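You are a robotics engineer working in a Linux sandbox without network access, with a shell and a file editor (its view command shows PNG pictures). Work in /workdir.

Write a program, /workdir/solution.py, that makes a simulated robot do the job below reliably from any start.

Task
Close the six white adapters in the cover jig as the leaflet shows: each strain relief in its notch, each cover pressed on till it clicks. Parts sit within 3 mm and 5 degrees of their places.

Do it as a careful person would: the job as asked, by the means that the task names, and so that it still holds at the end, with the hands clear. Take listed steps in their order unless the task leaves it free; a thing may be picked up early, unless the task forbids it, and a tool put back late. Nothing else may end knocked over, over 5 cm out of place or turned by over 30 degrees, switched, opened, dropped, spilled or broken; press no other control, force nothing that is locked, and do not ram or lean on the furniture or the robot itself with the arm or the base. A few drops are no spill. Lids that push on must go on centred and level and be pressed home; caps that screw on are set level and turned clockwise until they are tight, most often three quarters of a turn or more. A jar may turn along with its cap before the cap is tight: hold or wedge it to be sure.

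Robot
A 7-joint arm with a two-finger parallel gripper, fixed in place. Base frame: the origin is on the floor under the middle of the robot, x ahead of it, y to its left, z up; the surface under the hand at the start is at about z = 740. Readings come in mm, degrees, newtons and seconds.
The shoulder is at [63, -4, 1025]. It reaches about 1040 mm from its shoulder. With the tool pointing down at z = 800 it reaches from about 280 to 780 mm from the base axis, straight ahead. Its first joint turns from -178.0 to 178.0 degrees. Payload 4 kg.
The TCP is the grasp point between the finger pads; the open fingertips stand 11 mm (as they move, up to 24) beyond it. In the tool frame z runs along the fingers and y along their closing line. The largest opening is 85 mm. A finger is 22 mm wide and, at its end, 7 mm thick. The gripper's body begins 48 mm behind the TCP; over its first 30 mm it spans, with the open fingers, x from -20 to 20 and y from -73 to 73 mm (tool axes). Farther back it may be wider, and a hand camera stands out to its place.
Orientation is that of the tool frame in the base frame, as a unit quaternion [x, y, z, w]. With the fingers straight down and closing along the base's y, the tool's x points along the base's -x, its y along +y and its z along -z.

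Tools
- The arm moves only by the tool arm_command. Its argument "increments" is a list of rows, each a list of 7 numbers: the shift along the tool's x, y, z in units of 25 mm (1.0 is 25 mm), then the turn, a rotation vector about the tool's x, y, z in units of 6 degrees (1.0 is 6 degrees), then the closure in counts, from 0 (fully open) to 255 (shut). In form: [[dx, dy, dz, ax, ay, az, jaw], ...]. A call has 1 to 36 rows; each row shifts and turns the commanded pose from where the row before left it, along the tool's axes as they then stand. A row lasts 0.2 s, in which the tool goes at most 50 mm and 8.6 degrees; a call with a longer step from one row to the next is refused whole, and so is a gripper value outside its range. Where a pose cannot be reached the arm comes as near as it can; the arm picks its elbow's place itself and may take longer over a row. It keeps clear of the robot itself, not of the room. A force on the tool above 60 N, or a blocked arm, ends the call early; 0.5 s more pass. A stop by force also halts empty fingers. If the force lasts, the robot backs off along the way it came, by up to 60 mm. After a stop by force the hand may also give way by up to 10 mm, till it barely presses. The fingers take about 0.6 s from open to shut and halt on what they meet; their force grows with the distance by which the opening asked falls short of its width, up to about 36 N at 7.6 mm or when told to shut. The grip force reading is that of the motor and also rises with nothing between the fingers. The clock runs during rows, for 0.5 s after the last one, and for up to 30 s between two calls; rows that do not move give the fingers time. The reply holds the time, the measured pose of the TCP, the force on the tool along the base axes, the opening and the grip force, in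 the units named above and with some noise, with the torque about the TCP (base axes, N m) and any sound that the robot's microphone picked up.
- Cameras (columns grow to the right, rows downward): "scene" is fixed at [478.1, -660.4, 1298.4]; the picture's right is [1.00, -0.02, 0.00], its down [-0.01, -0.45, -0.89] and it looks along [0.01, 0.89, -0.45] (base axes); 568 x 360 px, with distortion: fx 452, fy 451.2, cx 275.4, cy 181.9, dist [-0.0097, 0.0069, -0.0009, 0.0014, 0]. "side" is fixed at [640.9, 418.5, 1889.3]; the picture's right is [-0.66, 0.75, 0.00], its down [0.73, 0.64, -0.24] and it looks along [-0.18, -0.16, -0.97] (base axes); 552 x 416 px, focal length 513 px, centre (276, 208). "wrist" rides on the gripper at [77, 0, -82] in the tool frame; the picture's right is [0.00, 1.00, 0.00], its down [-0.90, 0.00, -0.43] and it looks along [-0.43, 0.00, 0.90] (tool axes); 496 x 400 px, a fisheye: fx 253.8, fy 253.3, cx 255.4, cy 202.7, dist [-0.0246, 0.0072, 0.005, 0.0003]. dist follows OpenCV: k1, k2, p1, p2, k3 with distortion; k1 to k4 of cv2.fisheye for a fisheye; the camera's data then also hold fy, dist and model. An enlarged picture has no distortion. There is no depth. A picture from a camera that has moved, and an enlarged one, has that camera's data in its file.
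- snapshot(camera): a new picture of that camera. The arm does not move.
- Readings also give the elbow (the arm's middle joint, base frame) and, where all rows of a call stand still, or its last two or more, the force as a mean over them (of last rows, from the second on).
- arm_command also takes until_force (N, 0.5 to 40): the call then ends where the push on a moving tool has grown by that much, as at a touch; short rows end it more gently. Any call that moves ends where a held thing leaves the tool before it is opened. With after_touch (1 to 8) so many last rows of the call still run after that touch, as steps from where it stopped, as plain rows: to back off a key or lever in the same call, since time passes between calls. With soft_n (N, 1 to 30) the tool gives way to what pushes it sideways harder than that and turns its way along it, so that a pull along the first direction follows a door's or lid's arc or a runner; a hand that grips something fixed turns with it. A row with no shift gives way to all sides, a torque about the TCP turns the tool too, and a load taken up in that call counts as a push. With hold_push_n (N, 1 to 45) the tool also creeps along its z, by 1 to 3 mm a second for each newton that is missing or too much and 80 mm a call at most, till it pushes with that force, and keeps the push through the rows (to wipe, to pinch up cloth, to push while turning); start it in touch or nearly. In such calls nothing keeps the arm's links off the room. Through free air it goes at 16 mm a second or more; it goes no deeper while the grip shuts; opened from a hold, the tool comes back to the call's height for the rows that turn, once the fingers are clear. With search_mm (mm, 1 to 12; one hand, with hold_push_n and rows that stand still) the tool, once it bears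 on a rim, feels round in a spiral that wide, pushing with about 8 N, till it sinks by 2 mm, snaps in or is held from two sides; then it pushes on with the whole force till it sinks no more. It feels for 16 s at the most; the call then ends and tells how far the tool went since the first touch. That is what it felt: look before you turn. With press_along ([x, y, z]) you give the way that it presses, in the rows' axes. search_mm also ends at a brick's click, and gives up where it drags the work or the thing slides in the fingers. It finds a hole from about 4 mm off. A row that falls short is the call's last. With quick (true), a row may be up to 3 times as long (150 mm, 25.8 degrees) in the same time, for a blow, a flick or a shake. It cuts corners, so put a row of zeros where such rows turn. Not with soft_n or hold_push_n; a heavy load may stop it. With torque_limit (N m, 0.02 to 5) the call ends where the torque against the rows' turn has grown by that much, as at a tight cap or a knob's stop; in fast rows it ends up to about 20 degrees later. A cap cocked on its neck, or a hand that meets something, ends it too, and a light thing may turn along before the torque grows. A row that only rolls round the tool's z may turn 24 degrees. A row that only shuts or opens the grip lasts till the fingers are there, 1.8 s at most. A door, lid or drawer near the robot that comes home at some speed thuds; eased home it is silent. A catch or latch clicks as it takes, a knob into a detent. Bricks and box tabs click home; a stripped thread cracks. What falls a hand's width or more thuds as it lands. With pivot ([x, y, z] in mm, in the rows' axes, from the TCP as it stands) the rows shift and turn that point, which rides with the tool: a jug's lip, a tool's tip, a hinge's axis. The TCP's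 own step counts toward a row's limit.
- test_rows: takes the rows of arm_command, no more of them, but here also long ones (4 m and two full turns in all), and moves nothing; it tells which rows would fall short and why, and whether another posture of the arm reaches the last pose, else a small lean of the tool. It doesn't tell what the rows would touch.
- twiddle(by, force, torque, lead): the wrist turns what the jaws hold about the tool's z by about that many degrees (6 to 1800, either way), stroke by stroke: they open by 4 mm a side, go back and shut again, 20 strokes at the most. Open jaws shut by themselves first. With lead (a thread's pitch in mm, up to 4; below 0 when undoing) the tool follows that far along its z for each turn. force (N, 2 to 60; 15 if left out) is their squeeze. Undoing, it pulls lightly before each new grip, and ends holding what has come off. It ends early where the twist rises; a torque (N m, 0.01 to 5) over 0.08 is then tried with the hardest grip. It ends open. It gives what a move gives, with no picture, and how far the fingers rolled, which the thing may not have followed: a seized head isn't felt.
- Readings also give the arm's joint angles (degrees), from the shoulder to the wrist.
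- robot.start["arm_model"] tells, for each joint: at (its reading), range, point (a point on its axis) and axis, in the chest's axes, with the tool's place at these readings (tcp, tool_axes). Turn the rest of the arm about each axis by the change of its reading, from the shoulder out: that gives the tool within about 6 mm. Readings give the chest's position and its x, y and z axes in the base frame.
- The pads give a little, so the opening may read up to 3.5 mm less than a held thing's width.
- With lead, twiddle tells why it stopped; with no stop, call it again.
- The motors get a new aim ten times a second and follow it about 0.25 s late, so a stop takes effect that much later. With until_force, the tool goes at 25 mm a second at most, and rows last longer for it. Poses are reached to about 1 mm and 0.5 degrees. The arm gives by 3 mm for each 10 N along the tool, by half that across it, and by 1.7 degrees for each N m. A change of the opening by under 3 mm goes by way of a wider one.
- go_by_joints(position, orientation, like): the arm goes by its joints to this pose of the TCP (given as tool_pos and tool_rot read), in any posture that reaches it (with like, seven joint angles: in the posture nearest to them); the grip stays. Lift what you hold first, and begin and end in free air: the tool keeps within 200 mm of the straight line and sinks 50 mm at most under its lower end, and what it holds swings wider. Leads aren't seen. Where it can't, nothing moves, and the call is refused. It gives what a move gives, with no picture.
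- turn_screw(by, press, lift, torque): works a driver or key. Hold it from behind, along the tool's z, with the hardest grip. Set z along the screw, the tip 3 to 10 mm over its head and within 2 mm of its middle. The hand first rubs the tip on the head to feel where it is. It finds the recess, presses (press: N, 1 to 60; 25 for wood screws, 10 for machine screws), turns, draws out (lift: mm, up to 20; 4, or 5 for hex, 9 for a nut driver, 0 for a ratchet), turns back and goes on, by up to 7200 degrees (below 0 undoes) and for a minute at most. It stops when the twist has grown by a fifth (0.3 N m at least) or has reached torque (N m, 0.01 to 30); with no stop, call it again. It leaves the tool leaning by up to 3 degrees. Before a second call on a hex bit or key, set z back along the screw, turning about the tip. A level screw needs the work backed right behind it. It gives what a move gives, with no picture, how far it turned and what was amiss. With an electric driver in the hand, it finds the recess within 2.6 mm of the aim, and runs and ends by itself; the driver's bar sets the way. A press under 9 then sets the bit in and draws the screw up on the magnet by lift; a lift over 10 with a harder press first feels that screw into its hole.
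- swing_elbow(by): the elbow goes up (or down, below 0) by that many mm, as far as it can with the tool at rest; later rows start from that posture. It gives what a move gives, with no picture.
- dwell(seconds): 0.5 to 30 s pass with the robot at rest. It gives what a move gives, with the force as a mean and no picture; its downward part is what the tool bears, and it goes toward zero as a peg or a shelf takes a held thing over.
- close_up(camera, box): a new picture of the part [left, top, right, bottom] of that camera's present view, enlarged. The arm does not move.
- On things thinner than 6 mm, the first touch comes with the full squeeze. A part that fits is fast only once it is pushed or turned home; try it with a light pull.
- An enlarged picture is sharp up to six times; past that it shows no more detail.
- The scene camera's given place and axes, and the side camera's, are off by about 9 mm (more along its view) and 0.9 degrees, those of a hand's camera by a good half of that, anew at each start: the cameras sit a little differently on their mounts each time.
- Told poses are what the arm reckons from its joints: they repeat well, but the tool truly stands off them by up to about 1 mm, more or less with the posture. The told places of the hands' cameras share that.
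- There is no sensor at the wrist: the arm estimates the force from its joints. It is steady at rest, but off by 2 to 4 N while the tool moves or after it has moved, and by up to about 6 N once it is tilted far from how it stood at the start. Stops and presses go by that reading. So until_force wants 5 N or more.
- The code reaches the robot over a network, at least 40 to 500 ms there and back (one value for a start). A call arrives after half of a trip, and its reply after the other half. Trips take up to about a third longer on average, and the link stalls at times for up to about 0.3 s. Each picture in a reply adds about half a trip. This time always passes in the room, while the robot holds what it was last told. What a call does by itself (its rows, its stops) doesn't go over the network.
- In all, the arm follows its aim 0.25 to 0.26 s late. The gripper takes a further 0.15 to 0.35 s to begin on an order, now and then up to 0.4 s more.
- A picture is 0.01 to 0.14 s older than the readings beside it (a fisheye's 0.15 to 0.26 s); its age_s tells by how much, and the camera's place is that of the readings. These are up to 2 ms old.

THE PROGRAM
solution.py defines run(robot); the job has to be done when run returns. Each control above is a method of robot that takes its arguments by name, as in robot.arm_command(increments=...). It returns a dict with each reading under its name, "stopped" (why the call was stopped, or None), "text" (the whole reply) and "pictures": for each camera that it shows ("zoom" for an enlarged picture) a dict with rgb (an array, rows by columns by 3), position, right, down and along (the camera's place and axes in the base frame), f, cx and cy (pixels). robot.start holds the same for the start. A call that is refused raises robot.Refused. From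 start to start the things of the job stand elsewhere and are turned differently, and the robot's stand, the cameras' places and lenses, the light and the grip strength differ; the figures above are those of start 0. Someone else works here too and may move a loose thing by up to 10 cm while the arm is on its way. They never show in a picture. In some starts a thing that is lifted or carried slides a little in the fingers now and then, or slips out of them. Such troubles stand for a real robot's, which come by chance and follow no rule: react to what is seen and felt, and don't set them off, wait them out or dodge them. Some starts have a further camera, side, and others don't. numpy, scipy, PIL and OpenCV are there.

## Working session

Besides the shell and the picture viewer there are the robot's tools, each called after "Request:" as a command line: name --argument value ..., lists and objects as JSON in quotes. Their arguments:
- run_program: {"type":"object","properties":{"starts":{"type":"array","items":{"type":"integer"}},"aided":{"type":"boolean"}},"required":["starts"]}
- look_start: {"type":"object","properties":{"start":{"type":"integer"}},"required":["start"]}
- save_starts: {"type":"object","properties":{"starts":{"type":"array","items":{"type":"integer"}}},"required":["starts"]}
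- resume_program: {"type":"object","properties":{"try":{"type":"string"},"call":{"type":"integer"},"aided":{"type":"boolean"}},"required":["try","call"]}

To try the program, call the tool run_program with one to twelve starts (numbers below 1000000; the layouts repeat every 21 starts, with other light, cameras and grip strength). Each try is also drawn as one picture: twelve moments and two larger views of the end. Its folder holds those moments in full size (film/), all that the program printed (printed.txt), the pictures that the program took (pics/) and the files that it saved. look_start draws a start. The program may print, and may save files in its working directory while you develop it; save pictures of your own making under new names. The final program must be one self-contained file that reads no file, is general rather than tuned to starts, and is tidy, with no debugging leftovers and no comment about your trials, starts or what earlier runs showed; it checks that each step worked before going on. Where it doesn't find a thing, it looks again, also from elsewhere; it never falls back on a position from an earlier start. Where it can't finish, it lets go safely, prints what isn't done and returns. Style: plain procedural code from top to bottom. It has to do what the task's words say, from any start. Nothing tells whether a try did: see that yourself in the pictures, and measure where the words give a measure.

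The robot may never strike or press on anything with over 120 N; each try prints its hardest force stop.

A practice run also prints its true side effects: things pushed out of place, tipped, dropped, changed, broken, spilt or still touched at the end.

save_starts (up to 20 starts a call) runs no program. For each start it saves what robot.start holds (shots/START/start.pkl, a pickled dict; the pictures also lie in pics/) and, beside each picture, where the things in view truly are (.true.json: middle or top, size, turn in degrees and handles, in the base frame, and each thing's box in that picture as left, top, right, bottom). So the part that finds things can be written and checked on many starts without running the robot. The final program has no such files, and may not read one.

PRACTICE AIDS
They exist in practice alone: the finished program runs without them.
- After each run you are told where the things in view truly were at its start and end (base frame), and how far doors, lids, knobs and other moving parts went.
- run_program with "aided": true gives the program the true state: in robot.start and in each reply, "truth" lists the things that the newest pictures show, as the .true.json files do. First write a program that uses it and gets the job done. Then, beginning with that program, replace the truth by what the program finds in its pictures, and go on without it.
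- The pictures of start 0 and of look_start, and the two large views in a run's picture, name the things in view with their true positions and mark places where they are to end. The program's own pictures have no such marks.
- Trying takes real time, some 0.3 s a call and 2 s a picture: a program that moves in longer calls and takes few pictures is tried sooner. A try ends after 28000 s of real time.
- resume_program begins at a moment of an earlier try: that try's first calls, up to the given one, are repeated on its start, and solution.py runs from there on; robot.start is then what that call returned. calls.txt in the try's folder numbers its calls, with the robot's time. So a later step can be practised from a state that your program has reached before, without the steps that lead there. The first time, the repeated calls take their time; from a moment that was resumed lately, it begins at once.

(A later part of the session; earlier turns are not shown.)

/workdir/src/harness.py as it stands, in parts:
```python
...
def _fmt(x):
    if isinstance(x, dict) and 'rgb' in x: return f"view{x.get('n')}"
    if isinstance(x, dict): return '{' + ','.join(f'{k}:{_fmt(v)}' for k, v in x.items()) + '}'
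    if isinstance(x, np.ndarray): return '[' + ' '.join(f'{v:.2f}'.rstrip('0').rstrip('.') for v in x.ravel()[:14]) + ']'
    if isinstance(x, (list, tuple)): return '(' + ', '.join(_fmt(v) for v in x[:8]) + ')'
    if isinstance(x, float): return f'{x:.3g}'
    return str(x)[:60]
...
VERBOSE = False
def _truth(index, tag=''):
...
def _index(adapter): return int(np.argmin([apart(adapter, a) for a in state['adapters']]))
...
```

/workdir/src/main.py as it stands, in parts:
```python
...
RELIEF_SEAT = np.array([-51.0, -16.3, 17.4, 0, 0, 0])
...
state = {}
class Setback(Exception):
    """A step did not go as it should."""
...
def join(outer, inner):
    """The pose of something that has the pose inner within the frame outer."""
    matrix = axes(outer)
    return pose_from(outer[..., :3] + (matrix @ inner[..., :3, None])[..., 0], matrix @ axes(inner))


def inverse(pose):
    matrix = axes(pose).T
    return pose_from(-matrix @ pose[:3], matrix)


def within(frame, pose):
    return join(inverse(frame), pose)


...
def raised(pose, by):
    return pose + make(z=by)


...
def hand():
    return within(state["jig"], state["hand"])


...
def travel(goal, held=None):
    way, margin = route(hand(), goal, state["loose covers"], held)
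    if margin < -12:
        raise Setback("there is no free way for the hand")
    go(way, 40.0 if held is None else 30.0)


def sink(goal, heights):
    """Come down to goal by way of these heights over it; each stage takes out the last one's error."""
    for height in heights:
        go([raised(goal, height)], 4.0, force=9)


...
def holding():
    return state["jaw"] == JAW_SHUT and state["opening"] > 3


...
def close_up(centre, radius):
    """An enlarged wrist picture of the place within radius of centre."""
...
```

```bash
cd /workdir; sed -n 800,1120p src/main.py; cat src/harness.py
```

```text
def survey(side):
    """Look over the table left (1) or right (-1) of the jig, or the jig itself (0), for loose covers."""
    centre = make(0, 380 * side, TABLE)
    cells = state["table cells"]
    bare, covers = np.zeros(cells.shape[:2], bool), []
    heights = (0, 28) if side else (0, 14, 28, 40)
    seats = [join(state["adapters"][index], COVER_SEAT) for index in state["closed"]]
    state["jaw"] = JAW_OPEN
    for x, tilt in ((-130, 8), (-50, 24)):
        travel(make(x, 330 * side, 215, 15 * side, tilt))
        view = snapshot()
        red, green, blue = colours(view, cells)
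        bare |= (green > 1.08 * red + 2) & (green > 0.97 * blue) & (2 * green > 1.1 * (red + blue))
        hits = []
        for height in heights:
            hits += search(view, whiteness(view), cover_template(2.0), 2.0, raised(centre, COVER_HEIGHT + height),
                           340 if side else 280, range(0, 360, 6), least=0.55)
        tried = []
        for _, hit in sorted(hits, key=lambda hit: -hit[0]):
            if any(apart(hit, other) < 45 for other in covers + tried) or any(apart(hit, seat) < 25 for seat in seats):
                continue
            tried.append(hit)
            cover = measure_cover(hit, heights=(0, -12, 12))
            if cover is not None and on_adapter(cover) not in state["closed"]:
                covers.append(cover)
    elsewhere = [old for old in state["loose covers"] if apart(old, centre) > 280 and all(apart(old, new) > 45 for new in covers)]
    state["loose covers"] = elsewhere + covers
    if side:
        region = cells[..., 1] * side > 80
        state["bare table"][region] = bare[region]
        if bare[region].sum() > 2000:
            state["wall"] = np.percentile(cells[region & bare][:, 0], 99.5)
    return covers


# ---------------------------------------------------------------- bringing covers within reach

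def cover_grasp(heading=0, offset=0, tilt=0):
    """A hand pose in a cover's frame, with the fingertips just over the cover's lower edge."""
    tip, angle = tip_reach(COVER_WIDTH), np.radians(tilt)
    height = 4.5 - COVER_HEIGHT + tip * np.cos(angle) + 11 * np.sin(angle)
    return join(make(heading=heading), make(offset - (tip - 10) * np.sin(angle), 0, height, 0, tilt))


def rank_grasps(cover, others):
    """(effort, grasp) for the grasps of a cover, easiest first. Over 100 a grasp won't do.

    Only the one with no effort, upright and with the camera at the label's end, serves to fit the cover.
    """
    kinds = np.array(list(itertools.product((0, 180), (0, -15, 15, -30), TILTS)))
    grasps = np.array([cover_grasp(*kind) for kind in kinds])
    poses = join(cover, grasps)
    above = poses.copy()
    above[:, 2] = np.maximum(poses[:, 2] + 30, CARRY_HEIGHT)
    balls, boxes = hand_balls(COVER_OPENING), obstacles(others)
    margin = np.minimum(slack(poses, balls, boxes), slack(above, balls, boxes))
    effort = np.abs(kinds) @ [0.02, 0.4, 1] + np.where(margin < 0, 100 - 20 * margin, 0)
    return [(effort[index], grasps[index]) for index in np.argsort(effort)]


def pick_cover(cover, grasp):
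    """Take a cover, after a last look from above it. Returns its pose in the hand."""
    state["jaw"] = JAW_COVER
    pose = join(cover, grasp)
    travel(at_height(pose, max(pose[2] + 55, CARRY_HEIGHT)))
    seen = measure_cover(cover)
    if seen is None or apart(seen, cover) > 8 or abs(wrap(seen[3] - cover[3])) > 8:
        raise Setback("a cover is no longer where it was")
    pose = join(seen, grasp)
    go([raised(pose, 30)], 20.0)
    sink(pose, (12, 0))
    held = within(hand(), seen) * [1, 0, 1, 1, 1, 0]
    grip(JAW_SHUT)
    if abs(state["opening"] - COVER_WIDTH) > 3.5:
        grip(JAW_COVER)
        raise Setback("the fingers did not close squarely on a cover")
    state["loose covers"] = [other for other in state["loose covers"] if other is not cover]
    return held


def free_spot(cover, grasp, others):
    """A bare place on the table to which this grasp can bring the cover, the handier the better."""
    cells = state["table cells"]
    own = distance_to(obstacles([cover])[-1:], cells + [0, 0, 5]) < 16
    bare = (state["bare table"] | own) & (distance_to(obstacles(others), cells + [0, 0, 5]) > 0)
    room = cv2.distanceTransform(np.pad(bare, 1).astype(np.uint8), cv2.DIST_L2, 5)[1:-1, 1:-1] * 4.0
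    places = cells[::5, ::5][room[::5, ::5] > 72]
    spots = np.array([make(x, y, TABLE + COVER_HEIGHT, heading) for x, y, _ in places for heading in range(0, 360, 20)])
    if not len(spots):
        return None
    balls, boxes = hand_balls(COVER_OPENING), obstacles(others)
    spots = spots[slack(join(spots, grasp), balls, boxes) >= 0]
    if not len(spots):
        return None
    upright = slack(join(spots, cover_grasp()), balls, boxes)
    cost = (30 * np.maximum(12 - upright, 0) + np.linalg.norm(spots[:, :2] - cover[:2], axis=1)
            + 0.5 * np.abs(wrap(spots[:, 3] - cover[3])))
    for spot in spots[np.argsort(cost)[:400]]:
        if route(join(cover, grasp), join(spot, grasp), others, inverse(grasp))[1] >= 0:
            return spot
    return None


def shift_cover(cover, grasp, spot):
    held = pick_cover(cover, grasp)
    goal = join(spot, inverse(held))
    travel(at_height(goal, max(goal[2] + 40, CARRY_HEIGHT)), held)
    go([raised(goal, 15)], 15.0)
    press(goal, 6, 2.0)
    grip(JAW_COVER)
    state["loose covers"].append(spot)
    go([raised(hand(), 55)], 20.0)


def hook_pose(point, heading, tilt):
    """The hand pose at which the back of the shut fingers meets a cover's top edge at point."""
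    behind = (COVER_HEIGHT - 4) / np.cos(np.radians(tilt))
    return join(make(*point, heading, tilt), make(11, 0, tip_reach(0) - behind))


def plan_swing(cover, others):
    """Hand poses that hook a cover behind one end and swing it round to where it is easier to take.

    Pulled near one end, a cover turns about a point near the other.
    """
    balls, boxes = hand_balls(0.0), obstacles(others)
    outline = [(x, y, -COVER_HEIGHT + 3) for x in (-52, -26, 0, 26, 52) for y in (-29, 29)]
    best_effort, best = rank_grasps(cover, others)[0][0] - 10, None
    for end, side, angle in itertools.product((-1, 1), (-1, 1), (20, 35, 50, 65)):
        pivot = make(-40 * end)
        poses = [join(join(cover, pivot + make(heading=-end * side * part)), -pivot) for part in np.linspace(0, angle, 6)]
        gaps = [distance_to(boxes, placed(pose, outline)).min() for pose in poses]
        effort = rank_grasps(poses[-1], others)[0][0] + 0.1 * angle
        if min(gaps) < min(12, gaps[0] - 1) or effort >= best_effort:
            continue
        points = [placed(poses[0], (38 * end, 43 * side, 0))] + [placed(pose, (38 * end, 29 * side, 0)) for pose in poses]
        facing = poses[0][3] + 90 * side - end * side * angle / 2
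        for tilt, aside in itertools.product(TILTS, (0, -15, 15, -30, 30)):
            stroke = np.array([hook_pose(point, facing + aside, tilt) for point in points])
            if abs(aside) + angle / 2 < 60 and slack(np.vstack([stroke, raised(stroke, 50)]), balls, boxes).min() >= 0:
                best_effort, best = effort, stroke
                break
    return best


def swing_cover(cover, stroke):
    state["jaw"] = JAW_COVER
    travel(at_height(stroke[0], max(stroke[0][2] + 50, CARRY_HEIGHT)))
    seen = measure_cover(cover)
    if seen is not None and apart(seen, cover) > 6:
        raise Setback("a cover is no longer where it was")
    grip(JAW_SHUT)
    sink(stroke[0], (25, 0))
    move(stroke[1:], 4.0, force=10)
    go([hand() + stroke[0] - stroke[1]], 4.0)
    go([raised(hand(), 55)], 20.0)


# ---------------------------------------------------------------- fitting covers

def put_cover_on(held, index):
    """Bring the held cover over its adapter, see how it sits in the fingers and press it on."""
    seat = join(state["adapters"][index], COVER_SEAT)
    travel(raised(join(seat, inverse(held)), 32), held)
    cover = measure_cover(join(hand(), held), 8, 0, (0, -5)) if holding() else None
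    if cover is None:
        raise Setback("a cover slipped in the fingers")
    goal = join(seat, within(cover, hand()))
    state["latched"] = False
    state["reliefs fitted"].discard(index)
    sink(goal, (24, 17))
    if press(goal, 8) < 4 and not state["latched"]:
        press(goal, 22, 1.0)
    grip(JAW_COVER)
    rise()


def cover_sits(index):
    seat = join(state["adapters"][index], COVER_SEAT)
    state["jaw"] = JAW_COVER
    travel(camera_over(join(seat, make(35)), 185))
    cover = measure_cover(seat, heights=(0, 8))
    return cover is not None and on_adapter(cover) == index


def press_cover(index):
    """Press on the middle of a cover with shut fingertips."""
    goal = join(state["adapters"][index], COVER_SEAT + make(z=tip_reach(0)))
    state["jaw"] = JAW_SHUT
    travel(raised(goal, 25))
    press(goal, 30)
    rise()


def confirm_cover(index):
    """Count an adapter as closed if its cover has clicked and sits rightly."""
    if not state["latched"] and cover_sits(index):
        press_cover(index)
    if not state["latched"]:
        raise Setback(f"the cover of adapter {index + 1} does not click")
    state["closed"].add(index)
    state["reliefs fitted"].add(index)
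    if not cover_sits(index):
        print(f"The cover of adapter {index + 1} has clicked, but was not seen in its place.")


def vacant_adapters():
    return state["reliefs fitted"] - state["closed"]


def work_on_cover(covers):
    """Do the next thing to the handiest of these covers: fit it, bring it nearer or swing it round."""
    choices = []
    for cover in covers:
        others = [other for other in state["loose covers"] if other is not cover]
        choices.append((rank_grasps(cover, others), cover, others))
    choices.sort(key=lambda choice: choice[0][0][0] + apart(choice[1], shoulder()) / 20)
    for grasps, cover, others in choices:
        if grasps[0][0] == 0 and not lies_on_jig(cover):
            index = min(vacant_adapters(), key=lambda index: apart(state["adapters"][index], cover))
            measure_adapter(index)
            put_cover_on(pick_cover(cover, grasps[0][1]), index)
            return confirm_cover(index)
        for effort, grasp in grasps[:6]:
            spot = free_spot(cover, grasp, others) if effort < 100 else None
            if spot is not None:
                return shift_cover(cover, grasp, spot)
        stroke = None if lies_on_jig(cover) else plan_swing(cover, others)
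        if stroke is not None:
            return swing_cover(cover, stroke)
    raise Setback("no cover can be taken as it lies")


def lies_on_jig(cover):
    return cover[2] > TABLE + COVER_HEIGHT + 5


def clear_jig():
    """Lay any cover that lies loose on the jig back on the table."""
    for _ in range(3):
        strays = [cover for cover in survey(0) if lies_on_jig(cover)]
        if not strays:
            return
        work_on_cover(strays)


# ---------------------------------------------------------------- the job

def attempt(step, *arguments):
    """Run a step; after a setback free the hand and return None."""
    try:
        return step(*arguments) or False
    except (Setback, state["robot"].Refused) as setback:
        print("Setback:", setback)
    try:
        let_go()
    except (Setback, state["robot"].Refused) as setback:
        print("Setback:", setback)
    return None


def fit_all_reliefs():
    for index in list(range(6)) * 3:
        if index not in state["reliefs fitted"]:
            attempt(fit_relief, index)


def fit_all_covers():
    for side in (1, -1, 0) * 3:
        setbacks = 0
        for _ in range(14):
            covers = attempt(survey, side) if vacant_adapters() and setbacks < 3 else None
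            if not covers:
                break
            if attempt(work_on_cover, covers) is None:
                setbacks += 1
                attempt(clear_jig)
                fit_all_reliefs()


def begin(robot):
    cells = grid(320, 680, 4.0) + [0, 0, TABLE]
    state.update({"robot": robot, "jig": make(), "mount": make(), "jaw": JAW_OPEN, "latched": False, "wall": 280.0,
                  "leaflet": make(90, 0, TABLE, 0, -LEAFLET_LEAN), "leaflet width": LEAFLET_WIDTH + 100,
                  "table cells": cells, "bare table": np.zeros(cells.shape[:2], bool),
                  "adapters": [], "loose covers": [], "reliefs fitted": set(), "closed": set()})
    note(robot.start)
    state["wrist"] = view_of(robot.start["pictures"]["wrist"])
    state["eye"] = within(state["hand"], state["wrist"]["told"])


def run(robot):
    begin(robot)
    if any(attempt(survey_jig) is not None for _ in range(3)):
        fit_all_reliefs()
        fit_all_covers()
        for index in sorted(state["closed"]):
            attempt(gauge_relief, state["adapters"][index])
        attempt(travel, make(-120, 0, 200))
    for index in range(6):
        if index not in state["reliefs fitted"]:
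            print(f"Not done: adapter {index + 1} has neither its strain relief nor its cover fitted.")
        elif index not in state["closed"]:
            print(f"Not done: adapter {index + 1} has no cover pressed on.")
    print(f"{len(state['closed'])} of 6 adapters are closed.")


# ======== development logging only
import pickle as _pk, time as _tm, traceback as _tb
np.set_printoptions(precision=2, suppress=True, linewidth=200)
_LOG = []
def _fmt(x):
    if isinstance(x, dict) and 'rgb' in x: return f"view{x.get('n')}"
    if isinstance(x, dict): return '{' + ','.join(f'{k}:{_fmt(v)}' for k, v in x.items()) + '}'
    if isinstance(x, np.ndarray): return '[' + ' '.join(f'{v:.2f}'.rstrip('0').rstrip('.') for v in x.ravel()[:14]) + ']'
    if isinstance(x, (list, tuple)): return '(' + ', '.join(_fmt(v) for v in x[:8]) + ')'
    if isinstance(x, float): return f'{x:.3g}'
    return str(x)[:60]
def _wrap(name, args=True, pre=False):
    f = globals()[name]
    def g(*a, **k):
        if pre: print(f"== {name} {_fmt(a) if args else ''} t={state.get('t')} call {state.get('ncall')}")
        r = f(*a, **k)
        if not pre or r is not None: print(f"{name} {_fmt(a) if args else ''} -> {_fmt(r)}")
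        return r
    globals()[name] = g
_note = note
def note(reply):
    state['ncall'] = state.get('ncall', -1) + 1
    _note(reply)
    if 'time' in reply: state['t'] = reply['time']; state['reply'] = reply
    if reply.get('truth'): state['truth'] = reply['truth']
    extra = [l for l in reply['text'].splitlines() if l.startswith('heard') or 'reach' in l or 'stopped' in l and 'as much as was asked' not in l]
    if extra: print('   !!', state['ncall'], [e[:170] for e in extra])
    return reply
_view_of = view_of
def view_of(p):
    v = _view_of(p); v['n'] = len(_LOG)
    _LOG.append(dict(v, jig=state['jig'].copy(), mount=state['mount'].copy(), hand=state['hand'].copy(), call=state.get('ncall'), who=[f.name for f in _tb.extract_stack()[-8:-1] if f.name != 'g'], adapters=[a.copy() for a in state['adapters']]))
    return v
_move = move
def move(goals, step=40.0, still=1, force=None):
    r = _move(goals, step, still, force); y = state['reply']
    if VERBOSE: print(f"   move{len(goals)} f={force} at {_fmt(hand())} err {_fmt(np.r_[(hand()-goals[-1])[:3], wrap((hand()-goals[-1])[3:])]) if len(goals) else ''} F {y['contact_force']} w {y['grip_width']} j {[round(j) for j in y['joint angles']]} {'STOP' if r else ''}")
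    return r
for _n in ('fit_relief', 'pick_relief', 'seat_relief', 'lay_relief_down', 'survey', 'pick_cover', 'put_cover_on', 'shift_cover', 'swing_cover', 'confirm_cover'): _wrap(_n, pre=True)
for _n in ('match_relief', 'press', 'press_cover', 'measure_cover', 'measure_adapter'): _wrap(_n)
for _n in ('transformer_row', 'fit_adapter', 'calibrate_camera', 'free_spot', 'plan_swing'): _wrap(_n, args=False)
_run = run
def run(robot):
    t0 = _tm.time()
    try: _run(robot)
    finally:
        print('jig', _fmt(state['jig']), 'leaflet', _fmt(state['leaflet']), 'wall', state['wall'], 'mount', _fmt(state['mount']), 'real', round(_tm.time() - t0), 'cpu', round(_tm.process_time()), 'pics', len(_LOG))
        _pk.dump(_LOG, open('log.pkl', 'wb'))
        print(' ' * 3000)
VERBOSE = False
def _truth(index, tag=''):
    a = state['adapters'][index]; out = []
    ts = state.get('truth', [])
    for t in ts:
        p = placed(inverse(join(state['jig'], a)), np.array(t['centre']))
        if 'relief' in t['name'] and np.hypot(p[0] + 60, p[1] + 16) < 40:
            out.append(f"{p.round(1)} yaw {wrap(t['yaw'] + 90 - state['jig'][3] - a[3]):.0f} tilt {t['tilt']}")
    _LOG[-1]['truth'] = ts; _LOG[-1]['tag'] = (index, tag[:6])
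    print('@', index, tag, 'view', len(_LOG) - 1, ' | '.join(out))
def _index(adapter): return int(np.argmin([apart(adapter, a) for a in state['adapters']]))
_gauge, _pinched = gauge_relief, pinched_side
def gauge_relief(adapter):
    g = _gauge(adapter); i = _index(adapter)
    _truth(i, ('cover ' if i in state['closed'] else 'gauge ') + f"{None if g is None else np.round(g, 1)}"); return g
def pinched_side(adapter):
    r = _pinched(adapter); _LOG[-1]['tag'] = (_index(adapter), f'wire {r}')
    if r: print('@', _index(adapter), 'wire', r)
    return r
```

```bash
cd /workdir; ls runs/ | tail -8; cat sum.sh; W=220 ./sum.sh runs/027_start8 | tail -90; cat my/views.py
```

```text
022_start1
022_start3
023_start1
024_start1
025_start1
026_start3
027_start3
027_start8
#!/bin/bash
# short account of the given run folders
for d in "$@"; do echo "#### $d"; grep -E '^@|Setb|heard|^press.*, (8|22, 1|30)\)|^== (shift|swing|put|lay)|Not done|closed\.|^jig|Error|clicked|!!' $d/printed.txt | sed -E 's/^press \(\[[^]]*\], /press /; s/^== put_cover_on \(\[[^]]*\], /== put /; s/^== lay_relief_down .* t=/== lay t=/' | cut -c1-${W:-150}; done
#### runs/027_start8
@ 0 gauge [ 0.6  0.2  0.5 -1.1  0.1  1.4] view 17 [-57.  -16.8  16.4] yaw -1 tilt 0
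@ 1 gauge [-0.8  1.1  0.5  0.8  0.3  1. ] view 22 [-59.2 -16.4  16.2] yaw 1 tilt 0
@ 2 gauge [ 0.5  0.6  0.6 -0.6  0.   1.4] view 27 [-58.2 -16.6  16.4] yaw -1 tilt 0
@ 3 gauge [ 0.1  0.2  0.4 -0.1  0.7  1.5] view 32 [-57.9 -17.1  16.3] yaw 0 tilt 1
@ 4 gauge [ 0.9  0.1  0.6 -0.3 -0.1  1.4] view 37 [-57.5 -16.3  16.2] yaw 0 tilt 0
@ 5 gauge [ 0.1  1.   0.7 -0.4  0.7  1.2] view 42 [-57.8 -16.2  16.3] yaw -1 tilt 1
Setback: a cover is no longer where it was
== put 0) t=266.8 call 179
   !! 184 ['heard: snap']
press 8) -> -0.536
== put 1) t=299.7 call 202
   !! 207 ['heard: snap']
press 8) -> -0.233
== put 2) t=334.1 call 224
   !! 229 ['heard: snap']
press 8) -> 0.215
== put 5) t=376.2 call 253
   !! 258 ['heard: snap']
press 8) -> 0.262
== shift_cover ([-8.52 -400.26 10.58 148.51 -0 -0], [0 0 5.02 180 -0 0], [0 -400 11 180 0 0]) t=396.4 call 269
== put 4) t=439.4 call 295
   !! 300 ['heard: snap']
press 8) -> -0.345
== shift_cover ([191.14 -351.12 10.18 3.74 0 0], [-4.47 0 7.9 0 28 0], [40 -360 11 0 0 0]) t=461.5 call 310
== put 3) t=502.7 call 335
press 8) -> 1.34
press 22, 1) -> 0.843
Setback: the cover of adapter 4 does not click
== shift_cover ([1.35 -44.34 38.73 -0.41 -2.36 0.07], [0 0 5.02 0 -0 0], [-100 -340 11 0 0 0]) t=528.2 call 351
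@ 3 gauge [  1.2  -0.1   1.6  -0.  -19.6   1.8] view 126 [-56.5 -17.1  19.3] yaw 0 tilt 19
== lay t=574.9 call 381
== lay t=606.7 call 398
Setback: a strain relief caught on its way into the notch
== lay t=639.3 call 416
Setback: a strain relief caught on its way into the notch
== lay t=672.5 call 434
Setback: a strain relief caught on its way into the notch
@ 0 cover [ 0.5  0.1  0.4  1.9  0.  -0.4] view 135 [-57.7 -17.7  17.2] yaw 2 tilt 2
jig [484.21 316.22 748.93 44.94 -0 0] leaflet [123 -14 -8 -1.5 -20 0] wall 276.0 mount [1.76 -6.65 -4.47 -0.49 0.03 -0.28] real 1011 cpu 34 pics 136
ValueError: The truth value of an array with more than one element is ambiguous. Use a.any() or a.all()
import sys,pickle,numpy as np,cv2
L=pickle.load(open(sys.argv[1]+'/log.pkl','rb'))
out=sys.argv[2]; nc=int(sys.argv[3]); size=int(sys.argv[4])
ims=[]
for i in map(int,sys.argv[5:]):
    im=cv2.resize(np.ascontiguousarray(L[i]['rgb'][...,::-1]),(size,size),interpolation=cv2.INTER_AREA)
    cv2.putText(im,str(i),(5,20),0,0.7,(0,255,255),2); ims.append(im)
while len(ims)%nc: ims.append(ims[0]*0)
cv2.imwrite(out,np.vstack([np.hstack(ims[r:r+nc]) for r in range(0,len(ims),nc)]))
```

```bash
cd /workdir; W=220 ./sum.sh runs/027_start3 | tail -110
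```

```text
#### runs/027_start3
@ 0 gauge [-0.  -1.1  0.  -0.3  0.2 -1.5] view 17 [-58.1 -16.9  16.6] yaw 0 tilt 1
@ 1 gauge [ 0.1 -1.1  0.8 -0.1  0.7 -0. ] view 22 [-57.9 -17.   16.6] yaw 0 tilt 1
@ 2 gauge [ 0.2 -0.5  0.5  1.3  1.4 -0.8] view 27 [-58.6 -16.7  16.7] yaw 1 tilt 2
== lay t=159.0 call 98
Setback: a strain relief caught on its way into the notch
@ 4 gauge [ 0.  -0.8  0.4  1.4  0.9 -1.4] view 34 [-58.5 -16.4  16.4] yaw 2 tilt 2
@ 5 gauge [-0.2 -1.2  0.3  0.3  0.   0.4] view 39 [-59.  -17.4  16.3] yaw 0 tilt 0
@ 3 gauge [-0.  -1.   0.4 -0.3 -3.9  1.1] view 44 [-59.  -16.7  17.7] yaw 0 tilt 5
@ 3 wire 1
== lay t=278.2 call 171
== lay t=311.1 call 188
Setback: the hand did not get where it should (None)
Setback: adapter 4 was not found in its place
== put 0) t=346.0 call 214
   !! 219 ['heard: snap']
press 8) -> -0.391
== put 1) t=382.4 call 237
   !! 242 ['heard: snap']
press 8) -> 0.0654
== shift_cover ([124.12 373.53 9.87 149.47 -0 0], [1.33 -0 6.36 180 8 0], [100 360 11 140 0 0]) t=405.2 call 252
== put 2) t=448.5 call 276
   !! 281 ['heard: snap']
press 8) -> -0.648
Setback: the fingers did not close squarely on a cover
Setback: the hand did not get where it should (None)
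Setback: adapter 4 was not found in its place
Setback: adapter 4 was not found in its place
Setback: adapter 4 was not found in its place
== put 5) t=559.2 call 349
   !! 354 ['heard: snap']
press 8) -> -0.439
== put 4) t=599.9 call 373
   !! 378 ['heard: snap']
press 8) -> -0.473
@ 0 cover [ 0.6  0.7  0.9  2.4  1.2 -6.1] view 122 [-57.6 -15.4  16.7] yaw 2 tilt 5
jig [449.49 351.93 748.43 44.86 -0 0] leaflet [105 2 -8 -1.5 -20 0] wall 276.0 mount [-0.69 -0.04 8.85 0.38 -0.2 -0] real 890 cpu 28 pics 123
ValueError: The truth value of an array with more than one element is ambiguous. Use a.any() or a.all()
```

```bash
cd /workdir; python3 my/views.py runs/027_start8 my/a.png 4 400 116 117 118 119 120 121 122 123 124 125 126 127; grep -n "t=502.7" -A 50 runs/027_start8/printed.txt | cut -c1-220 | head -80
```

```text
198:== put_cover_on ([0.44 0 -5.68 -0.25 0.24 0], 3) t=502.7 call 335
199-measure_cover ([-3.37 -44.4 70.59 -0.42 0.07 0.19], 8, 0, (0, -5)) -> [-3.59 -43.82 70.52 -0.38 -0.01 0.75]
200-press ([-3.25 -44.34 43.63 -0.02 -0.16 -0.55], 8) -> 1.34
201-press ([-3.25 -44.34 43.63 -0.02 -0.16 -0.55], 22, 1) -> 0.843
202-== confirm_cover (3) t=520.7 call 343
203-measure_cover ([-3.05 -43.82 37.87 -0.24 -0 0]) -> [1.76 -43.92 38.85 -0.46 -2.36 -0.22]
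204-Setback: the cover of adapter 4 does not click
205-== survey (0) t=523.5 call 346
206-measure_cover ([3.26 -45.47 25 0 -0 0]) -> [1.35 -44.34 38.73 -0.41 -2.36 0.07]
207-survey (0) -> ([1.35 -44.34 38.73 -0.41 -2.36 0.07])
208-free_spot  -> [-100 -340 11 0 0 0]
209-== shift_cover ([1.35 -44.34 38.73 -0.41 -2.36 0.07], [0 0 5.02 0 -0 0], [-100 -340 11 0 0 0]) t=528.2 call 351
210-== pick_cover ([1.35 -44.34 38.73 -0.41 -2.36 0.07], [0 0 5.02 0 -0 0]) t=528.2 call 351
211-measure_cover ([1.35 -44.34 38.73 -0.41 -2.36 0.07]) -> [1.39 -44.21 39.29 -0.45 -2.46 -0.27]
212-pick_cover ([1.35 -44.34 38.73 -0.41 -2.36 0.07], [0 0 5.02 0 -0 0]) -> [0.05 0 -5.58 0.19 -0.01 -0]
213-press ([-100.05 -340 16.58 -0.19 0.01 0], 6, 2) -> 0.887
214-== survey (0) t=549.7 call 362
215-survey (0) -> ()
216-== fit_relief (3) t=556.1 call 366
217-fit_adapter  -> ([-3.77 -43.25 -0.22 -0.22 0 0], [], 0.0119)
218-measure_adapter (3) -> [-3.77 -43.25 -0.22 -0.22 0 0]
219-match_relief (view124, [-54.83 -59.35 17.18 -0.22 -0 0], 3.5, 16, -10, 15) -> (0.957, [-54.92 -59.4 17.18 0.28 -0 0])
220-match_relief (view124, [-72.83 -59.28 4.63 -0.22 0 0], 28, 180, -6, 24) -> (0.653, [-60.81 -59.6 4.63 -0.72 -0 0])
221-@ 3 gauge [  1.2  -0.1   1.6  -0.  -19.6   1.8] view 126 [-56.5 -17.1  19.3] yaw 0 tilt 19
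222-== pick_relief ([-54.83 -59.46 18.79 -0.24 -0 0]) t=567.4 call 376
223-pick_relief ([-54.83 -59.46 18.79 -0.24 -0 0]) -> [13.21 -0 -22.19 0 -0 -0]
224-== lay_relief_down ([13.21 -0 -22.19 0 -0 -0], [-3.77 -43.25 -0.22 -0.22 0 0]) t=574.9 call 381
225-fit_adapter  -> ([-4.07 -43.29 -0.01 -0.66 0 0], [], 0.011)
226-measure_adapter (3) -> [-4.07 -43.29 -0.01 -0.66 0 0]
227-match_relief (view129, [-55.26 -59.01 17.39 -0.66 -0 0], 3.5, 16, -10, 15) -> (0, [-65.26 -58.89 17.39 -0.66 -0 0])
228-match_relief (view129, [-73.26 -58.8 4.84 -0.66 0 0], 28, 180, -6, 24) -> (0.86, [-67.66 -56.93 4.84 2.84 -0 0])
229-== pick_relief ([-67.66 -56.93 4.84 2.84 -0 0]) t=586.5 call 389
230-pick_relief ([-67.66 -56.93 4.84 2.84 -0 0]) -> [12.98 0 -22.42 0 -0 -0]
231-== seat_relief ([12.98 0 -22.42 0 -0 -0], [-4.07 -43.29 -0.01 -0.66 0 0], 7) t=594.8 call 394
232-press ([-68.24 -58.86 39.81 -0.66 -0 0], 7, 0.7) -> 5.26
233-== lay_relief_down ([12.98 0 -22.42 0 -0 -0], [-4.07 -43.29 -0.01 -0.66 0 0]) t=606.7 call 398
234-Setback: a strain relief caught on its way into the notch
235-== fit_relief (3) t=617.0 call 403
236-fit_adapter  -> ([-3.85 -43.05 -0.12 -0.61 0 0], [], 0.0151)
237-measure_adapter (3) -> [-3.85 -43.05 -0.12 -0.61 0 0]
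238-match_relief (view131, [-55.02 -58.8 17.28 -0.61 -0 0], 3.5, 16, -10, 15) -> (0, [-65.02 -58.69 17.28 -0.61 -0 0])
239-match_relief (view131, [-73.02 -58.61 4.73 -0.61 0 0], 28, 180, -6, 24) -> (0.847, [-70.19 -56.13 4.73 1.89 -0 0])
240-== pick_relief ([-70.19 -56.13 4.73 1.89 -0 0]) t=619.6 call 407
241-pick_relief ([-70.19 -56.13 4.73 1.89 -0 0]) -> [13.4 0 -21.53 0 0 -0]
242-== seat_relief ([13.4 0 -21.53 0 0 -0], [-3.85 -43.05 -0.12 -0.61 0 0], 7) t=627.8 call 412
243-press ([-68.42 -58.66 38.81 -0.61 -0 0], 7, 0.7) -> 4.86
244-== lay_relief_down ([13.4 0 -21.53 0 0 -0], [-3.85 -43.05 -0.12 -0.61 0 0]) t=639.3 call 416
245-Setback: a strain relief caught on its way into the notch
246-== fit_relief (3) t=649.4 call 421
247-fit_adapter  -> ([-3.85 -43.26 -0.37 -0.62 0 0], [], 0.0122)
248-measure_adapter (3) -> [-3.85 -43.26 -0.37 -0.62 0 0]
```

View /workdir/my/a.png

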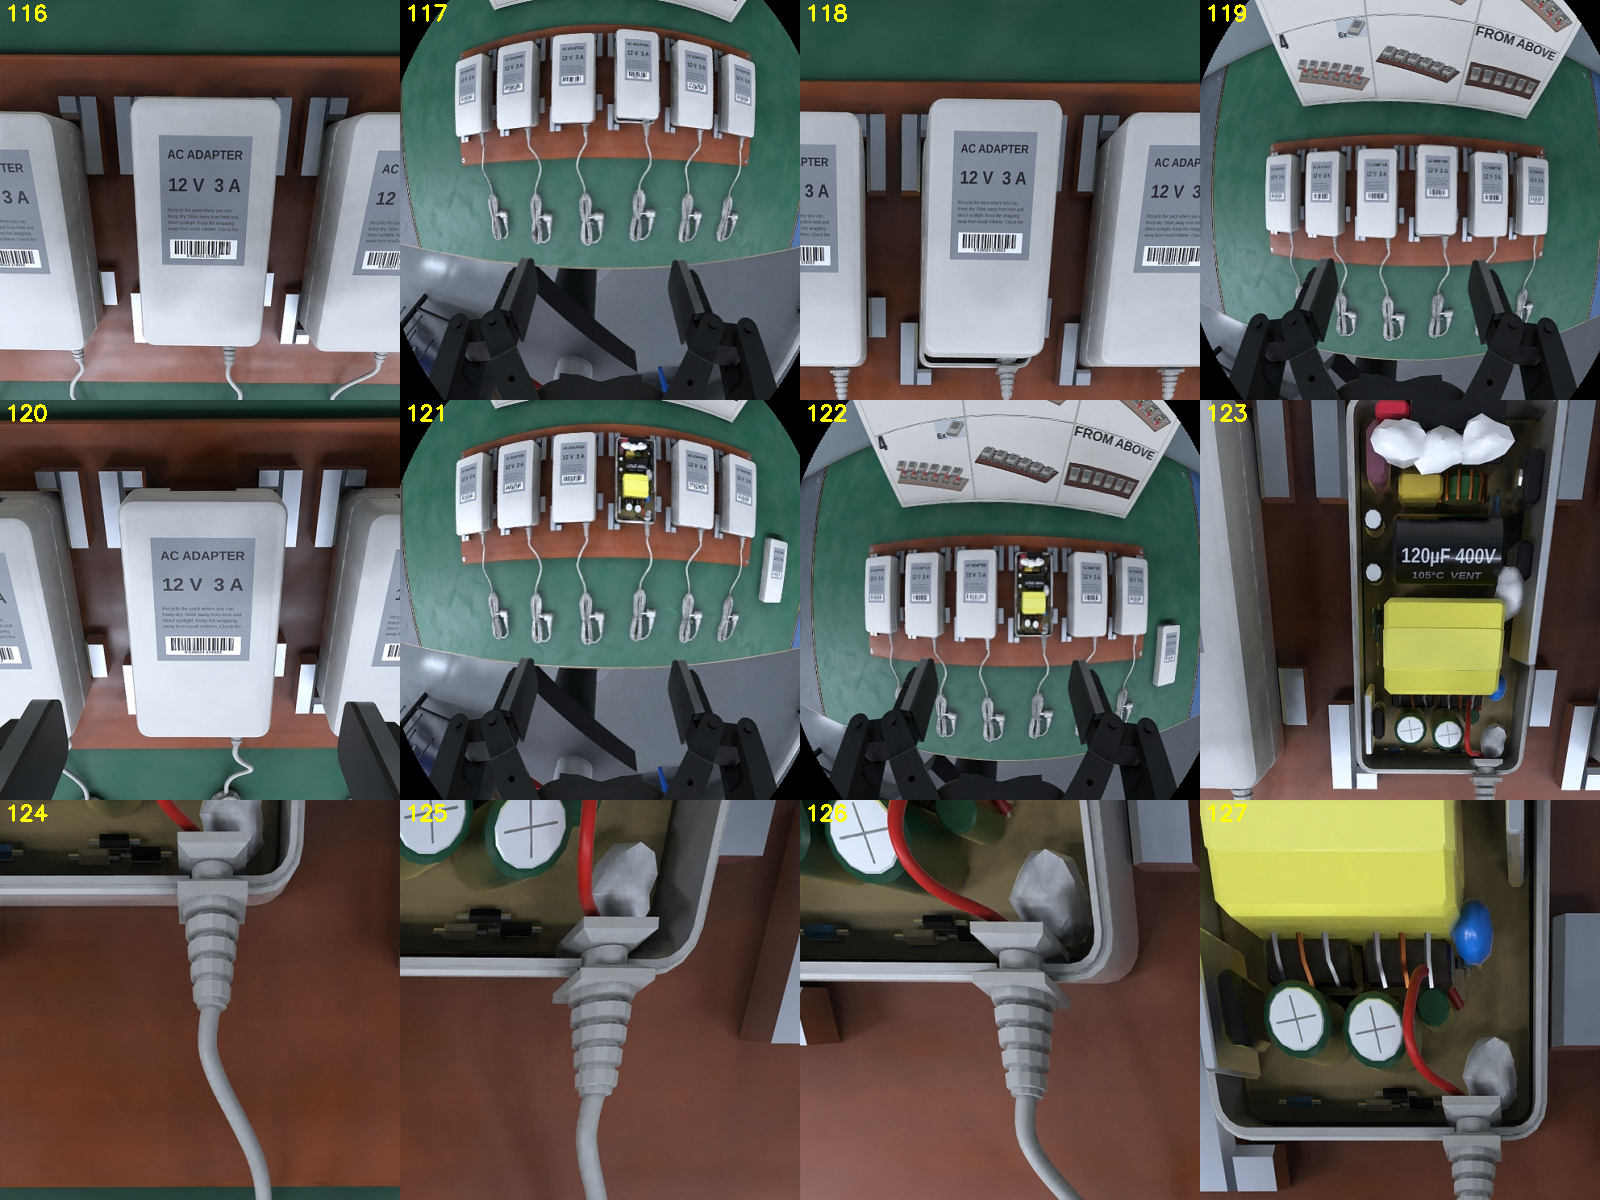

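```bash
cd /workdir; for s in 8 3; do echo "## $s"; grep -A1 "^== put_cover_on" runs/027_start$s/printed.txt | cut -c1-200; done; ls runs/027_start8; sed -n 330,350p runs/027_start8/calls.txt | cut -c1-260
```

```text
## 8
== put_cover_on ([-0.13 -0 -5.21 0.03 -0.01 0], 0) t=266.8 call 179
measure_cover ([-4.2 214.98 68.76 0.12 0.12 0.32], 8, 0, (0, -5)) -> [-3.35 215.84 68.19 -0.05 0.06 -0.07]
--
== put_cover_on ([0.47 -0 -4.93 -0.19 0.47 -0], 1) t=299.7 call 202
measure_cover ([-5.21 129.33 68.74 -0.71 -0.32 0.19], 8, 0, (0, -5)) -> [-5.3 129.92 68.06 -0.74 -0.42 0.54]
--
== put_cover_on ([0.54 0 -4.93 0.08 0.16 -0], 2) t=334.1 call 224
measure_cover ([-4.29 43.02 70.14 -0.45 -0.07 -0.27], 8, 0, (0, -5)) -> [-4.18 43.8 69.57 -0.5 -0.33 -0.85]
--
== put_cover_on ([-0.08 -0 -4.79 0.11 -0.13 -0], 5) t=376.2 call 253
measure_cover ([-3.17 -214.89 69.58 -0.42 0.02 0.06], 8, 0, (0, -5)) -> [-3.44 -214.31 69.63 -0.4 -0.01 -0.41]
--
== put_cover_on ([-0.27 -0 -4.65 -0.1 0.09 0], 4) t=439.4 call 295
measure_cover ([-3.4 -130.09 70.02 -0.01 0.22 0.32], 8, 0, (0, -5)) -> [-2.2 -129.38 69.05 -0.03 -0.25 -0.05]
--
== put_cover_on ([0.44 0 -5.68 -0.25 0.24 0], 3) t=502.7 call 335
measure_cover ([-3.37 -44.4 70.59 -0.42 0.07 0.19], 8, 0, (0, -5)) -> [-3.59 -43.82 70.52 -0.38 -0.01 0.75]
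## 3
== put_cover_on ([0.53 0 -5.22 0.1 -0 -0], 0) t=346.0 call 214
measure_cover ([-5.5 212.79 70.36 0.63 0.47 -0.07], 8, 0, (0, -5)) -> [-5.05 212.18 69.78 0.63 0.2 -0.44]
--
== put_cover_on ([0.25 -0 -4.25 0.01 0.15 -0], 1) t=382.4 call 237
measure_cover ([-4.9 127.27 68.42 0.69 0.07 0.41], 8, 0, (0, -5)) -> [-3.38 126.88 68.15 0.63 -0.06 -0.15]
--
== put_cover_on ([-0.01 -0 -4.98 0.06 -0.01 -0], 2) t=448.5 call 276
measure_cover ([-4.78 41.79 68.59 0.23 0.22 -0.34], 8, 0, (0, -5)) -> [-3.82 41.25 67.65 0.18 0.04 -0.16]
--
== put_cover_on ([-0.29 -0 -5.59 -0.05 -0.36 -0], 5) t=559.2 call 349
measure_cover ([-4.78 -217.26 69.88 0.64 0.3 0.1], 8, 0, (0, -5)) -> [-3.29 -217.75 69.57 0.59 0.02 0.34]
--
== put_cover_on ([-0.11 0 -5.32 0.18 0.06 -0], 4) t=599.9 call 373
measure_cover ([-4.74 -131.43 69.86 -0.01 0.06 -0], 8, 0, (0, -5)) -> [-5.29 -132.11 69.51 -0.09 -0.12 -0.32]
calls.txt
film
film.png
log.pkl
pics
printed.txt
solution.py
330 495.7 s arm_command
331 495.8 s close_up
332 497.3 s arm_command
333 499.3 s arm_command
334 500.8 s arm_command
335 502.7 s arm_command
336 506.5 s arm_command
337 506.6 s close_up
338 508.3 s arm_command
339 509.7 s arm_command
340 513.6 s arm_command
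341 517.5 s arm_command
342 519.1 s arm_command
343 520.7 s arm_command
344 522.1 s arm_command
345 522.1 s close_up
346 523.5 s arm_command
347 525.3 s arm_command
348 525.3 s snapshot
349 526.5 s close_up
350 528.2 s arm_command
```

```bash
cd /workdir; grep -n "did not close squarely" -B 16 -A 10 runs/027_start3/printed.txt | cut -c1-220; grep -n "t=159.0" -B 14 -A 3 runs/027_start3/printed.txt | cut -c1-220
```

```text
154-   !! 281 ['heard: snap']
155-press ([-5.48 42.08 43.82 0.13 0.19 -0.19], 8) -> -0.648
156-== confirm_cover (2) t=464.3 call 283
157-measure_cover ([-4.53 41.52 37.89 0.14 -0 0]) -> [-4.77 41.5 37.34 0.24 -0.32 -0.77]
158-== survey (1) t=465.7 call 285
159-survey (1) -> ()
160-== survey (-1) t=471.4 call 289
161-measure_cover ([-12.58 -390.91 11 -72 -0 0]) -> [-11.85 -391.42 10.33 -74.16 0 -0]
162-measure_cover ([-166.42 -365.32 11 162 -0 0]) -> [-167.11 -365.74 11.12 159.51 0 0]
163-measure_cover ([204.38 -423.3 11 -42 -0 0]) -> [207.12 -424.57 10.3 -42.42 -0 -0]
164-measure_cover ([66.95 -631.44 39 96 -0 0]) -> None
165-survey (-1) -> ([-11.85 -391.42 10.33 -74.16 0 -0], [-167.11 -365.74 11.12 159.51 0 0], [207.12 -424.57 10.3 -42.42 -0 -0])
166-fit_adapter  -> ([-4.03 -216.88 0.08 0.53 0 0], [], 0.0243)
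167-measure_adapter (5) -> [-4.03 -216.88 0.08 0.53 0 0]
168-== pick_cover ([-167.11 -365.74 11.12 159.51 0 0], [0 0 5.02 0 -0 0]) t=483.2 call 299
169-measure_cover ([-167.11 -365.74 11.12 159.51 0 0]) -> [-166.34 -366 11.4 159.53 -0 0]
170:Setback: the fingers did not close squarely on a cover
171-Setback: the hand did not get where it should (None)
172-== survey (0) t=501.5 call 307
173-measure_cover ([-272.44 -61.25 11 -90 -0 0]) -> None
174-survey (0) -> ()
175-== fit_relief (3) t=511.5 call 312
176-Setback: adapter 4 was not found in its place
177-== fit_relief (3) t=520.9 call 319
178-Setback: adapter 4 was not found in its place
179-== fit_relief (3) t=527.1 call 326
180-Setback: adapter 4 was not found in its place
41-== pick_relief ([-76.26 28.58 4.73 -7.47 -0 0]) t=105.4 call 68
42-pick_relief ([-76.26 28.58 4.73 -7.47 -0 0]) -> [13.67 -0 -21.03 -0 0 0]
43-== seat_relief ([13.67 -0 -21.03 -0 0 0], [-4.66 41.74 -0.12 0.03 0 0], 7) t=114.2 call 73
44-press ([-69.32 25.41 38.31 0.03 -0 0], 7, 0.7) -> 0.267
45-@ 2 gauge [ 0.2 -0.5  0.5  1.3  1.4 -0.8] view 27 [-58.6 -16.7  16.7] yaw 1 tilt 2
46-== fit_relief (3) t=134.8 call 85
47-fit_adapter  -> ([-4.18 -44.35 -0.14 0.02 0 0], [], 0.0175)
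48-measure_adapter (3) -> [-4.18 -44.35 -0.14 0.02 0 0]
49-match_relief (view30, [-55.18 -60.66 17.26 0.02 -0 0], 3.5, 16, -10, 15) -> (0, [-65.18 -60.67 17.26 0.02 -0 0])
50-match_relief (view30, [-73.18 -60.67 4.71 0.02 0 0], 28, 180, -6, 24) -> (0.962, [-75.87 -60.84 4.71 14.02 -0 0])
51-== pick_relief ([-75.87 -60.84 4.71 14.02 -0 0]) t=138.4 call 89
52-pick_relief ([-75.87 -60.84 4.71 14.02 -0 0]) -> [13.32 -0 -21.85 -0 0 0]
53-== seat_relief ([13.32 -0 -21.85 -0 0 0], [-4.18 -44.35 -0.14 0.02 0 0], 7) t=147.3 call 94
54-press ([-68.5 -60.67 39.11 0.02 -0 0], 7, 0.7) -> 2.86
55:== lay_relief_down ([13.32 -0 -21.85 -0 0 0], [-4.18 -44.35 -0.14 0.02 0 0]) t=159.0 call 98
56-Setback: a strain relief caught on its way into the notch
57-== fit_relief (4) t=169.6 call 103
58-fit_adapter  -> ([-3.7 -130.39 0.13 0.02 0 0], [], 0.0145)
```

```bash
cd /workdir; nproc; free -g | head -2; python3 - <<'E'
import pickle
s=pickle.load(open('shots/0/start.pkl','rb'))
for j in s['arm_model']['joints'] if 'joints' in s['arm_model'] else []: print(j)
print(s['arm_model'].keys())
E
python3 - <<'E'
import re
p='/workdir/src/main.py'; s=open(p).read()
s=s.replace('''    """Run a step; after a setback free the hand and return None."""
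    try:
        return step(*arguments) or False
''','''    """Run a step; after a setback free the hand and return None."""
    try:
        result = step(*arguments)
        return False if result is None else result
''')
s=s.replace('''    travel(raised(join(seat, inverse(held)), 32), held)
    cover = measure_cover(join(hand(), held), 8, 0, (0, -5)) if holding() else None
    if cover is None:
        raise Setback("a cover slipped in the fingers")
    goal = join(seat, within(cover, hand()))
    state["latched"] = False
    state["reliefs fitted"].discard(index)
    sink(goal, (24, 17))
''','''    travel(raised(join(seat, inverse(held)), 32), held)
    state["latched"] = False
    for heights in ((24, 17), (9,), ()):
        cover = measure_cover(join(hand(), held), 8, 0, (0, -5)) if holding() else None
        if cover is None:
            raise Setback("a cover slipped in the fingers")
        held = within(hand(), cover)
        goal = join(seat, inverse(held))
        sink(goal, heights)
    state["reliefs fitted"].discard(index)
''')
open(p,'w').write(s)
p='/workdir/src/harness.py'; s=open(p).read()
s=s.replace('''    if VERBOSE: print(f"   move''','''    _both(f"   {state['ncall']} t={state['t']} move''').replace('''{'STOP' if r else ''}")''','''{'STOP' if r else ''}")''')
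s=s.replace('''_LOG = []
''','''_LOG = []
_MV = open('moves.txt', 'w'); _print = print
def _both(*a):
    _print(*a, file=_MV); _MV.flush()
def print(*a):
    _print(*a); _both(*a)
''',1)
s+='''
_lay = lay_relief_down
def lay_relief_down(held, adapter):
    close_up(join(adapter, RELIEF_SEAT), 18); _truth(_index(adapter), 'caught')
    return _lay(held, adapter)
_mc = measure_cover
def measure_cover(*a, **k):
    r = _mc(*a, **k)
    if r is not None and holding(): _both('      held', _fmt(within(hand(), r)))
    return r
'''
open(p,'w').write(s)
E
grep -n "_both" src/harness.py; cat src/main.py src/harness.py > solution.py; python3 -c "import solution"; rm -f moves.txt
```

```text
2
               total        used        free      shared  buff/cache   available
Mem:               3           0           3           0           0           3
dict_keys(['at', 'range', 'point', 'axis', 'slides', 'tcp', 'tool_axes'])
8:def _both(*a):
11:    _print(*a); _both(*a)
44:    _both(f"   {state['ncall']} t={state['t']} move{len(goals)} f={force} at {_fmt(hand())} err {_fmt(np.r_[(hand()-goals[-1])[:3], wrap((hand()-goals[-1])[3:])]) if len(goals) else ''} F {y['contact_force']} w {y['grip_width']} j {[round(j) for j in y['joint angles']]} {'STOP' if r else ''}")
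84:    if r is not None and holding(): _both('      held', _fmt(within(hand(), r)))
```

```bash
cd /workdir; python3 - <<'E'
import pickle
s=pickle.load(open('shots/0/start.pkl','rb'))
print(s['arm_model']['range'])
E
```

```text
[[-175.0, 175.0], [-126.0, 126.0], [-175.0, 175.0], [2.0, 145.0], [-175.0, 175.0], [-117.0, 117.0], [-175.0, 175.0]]
```

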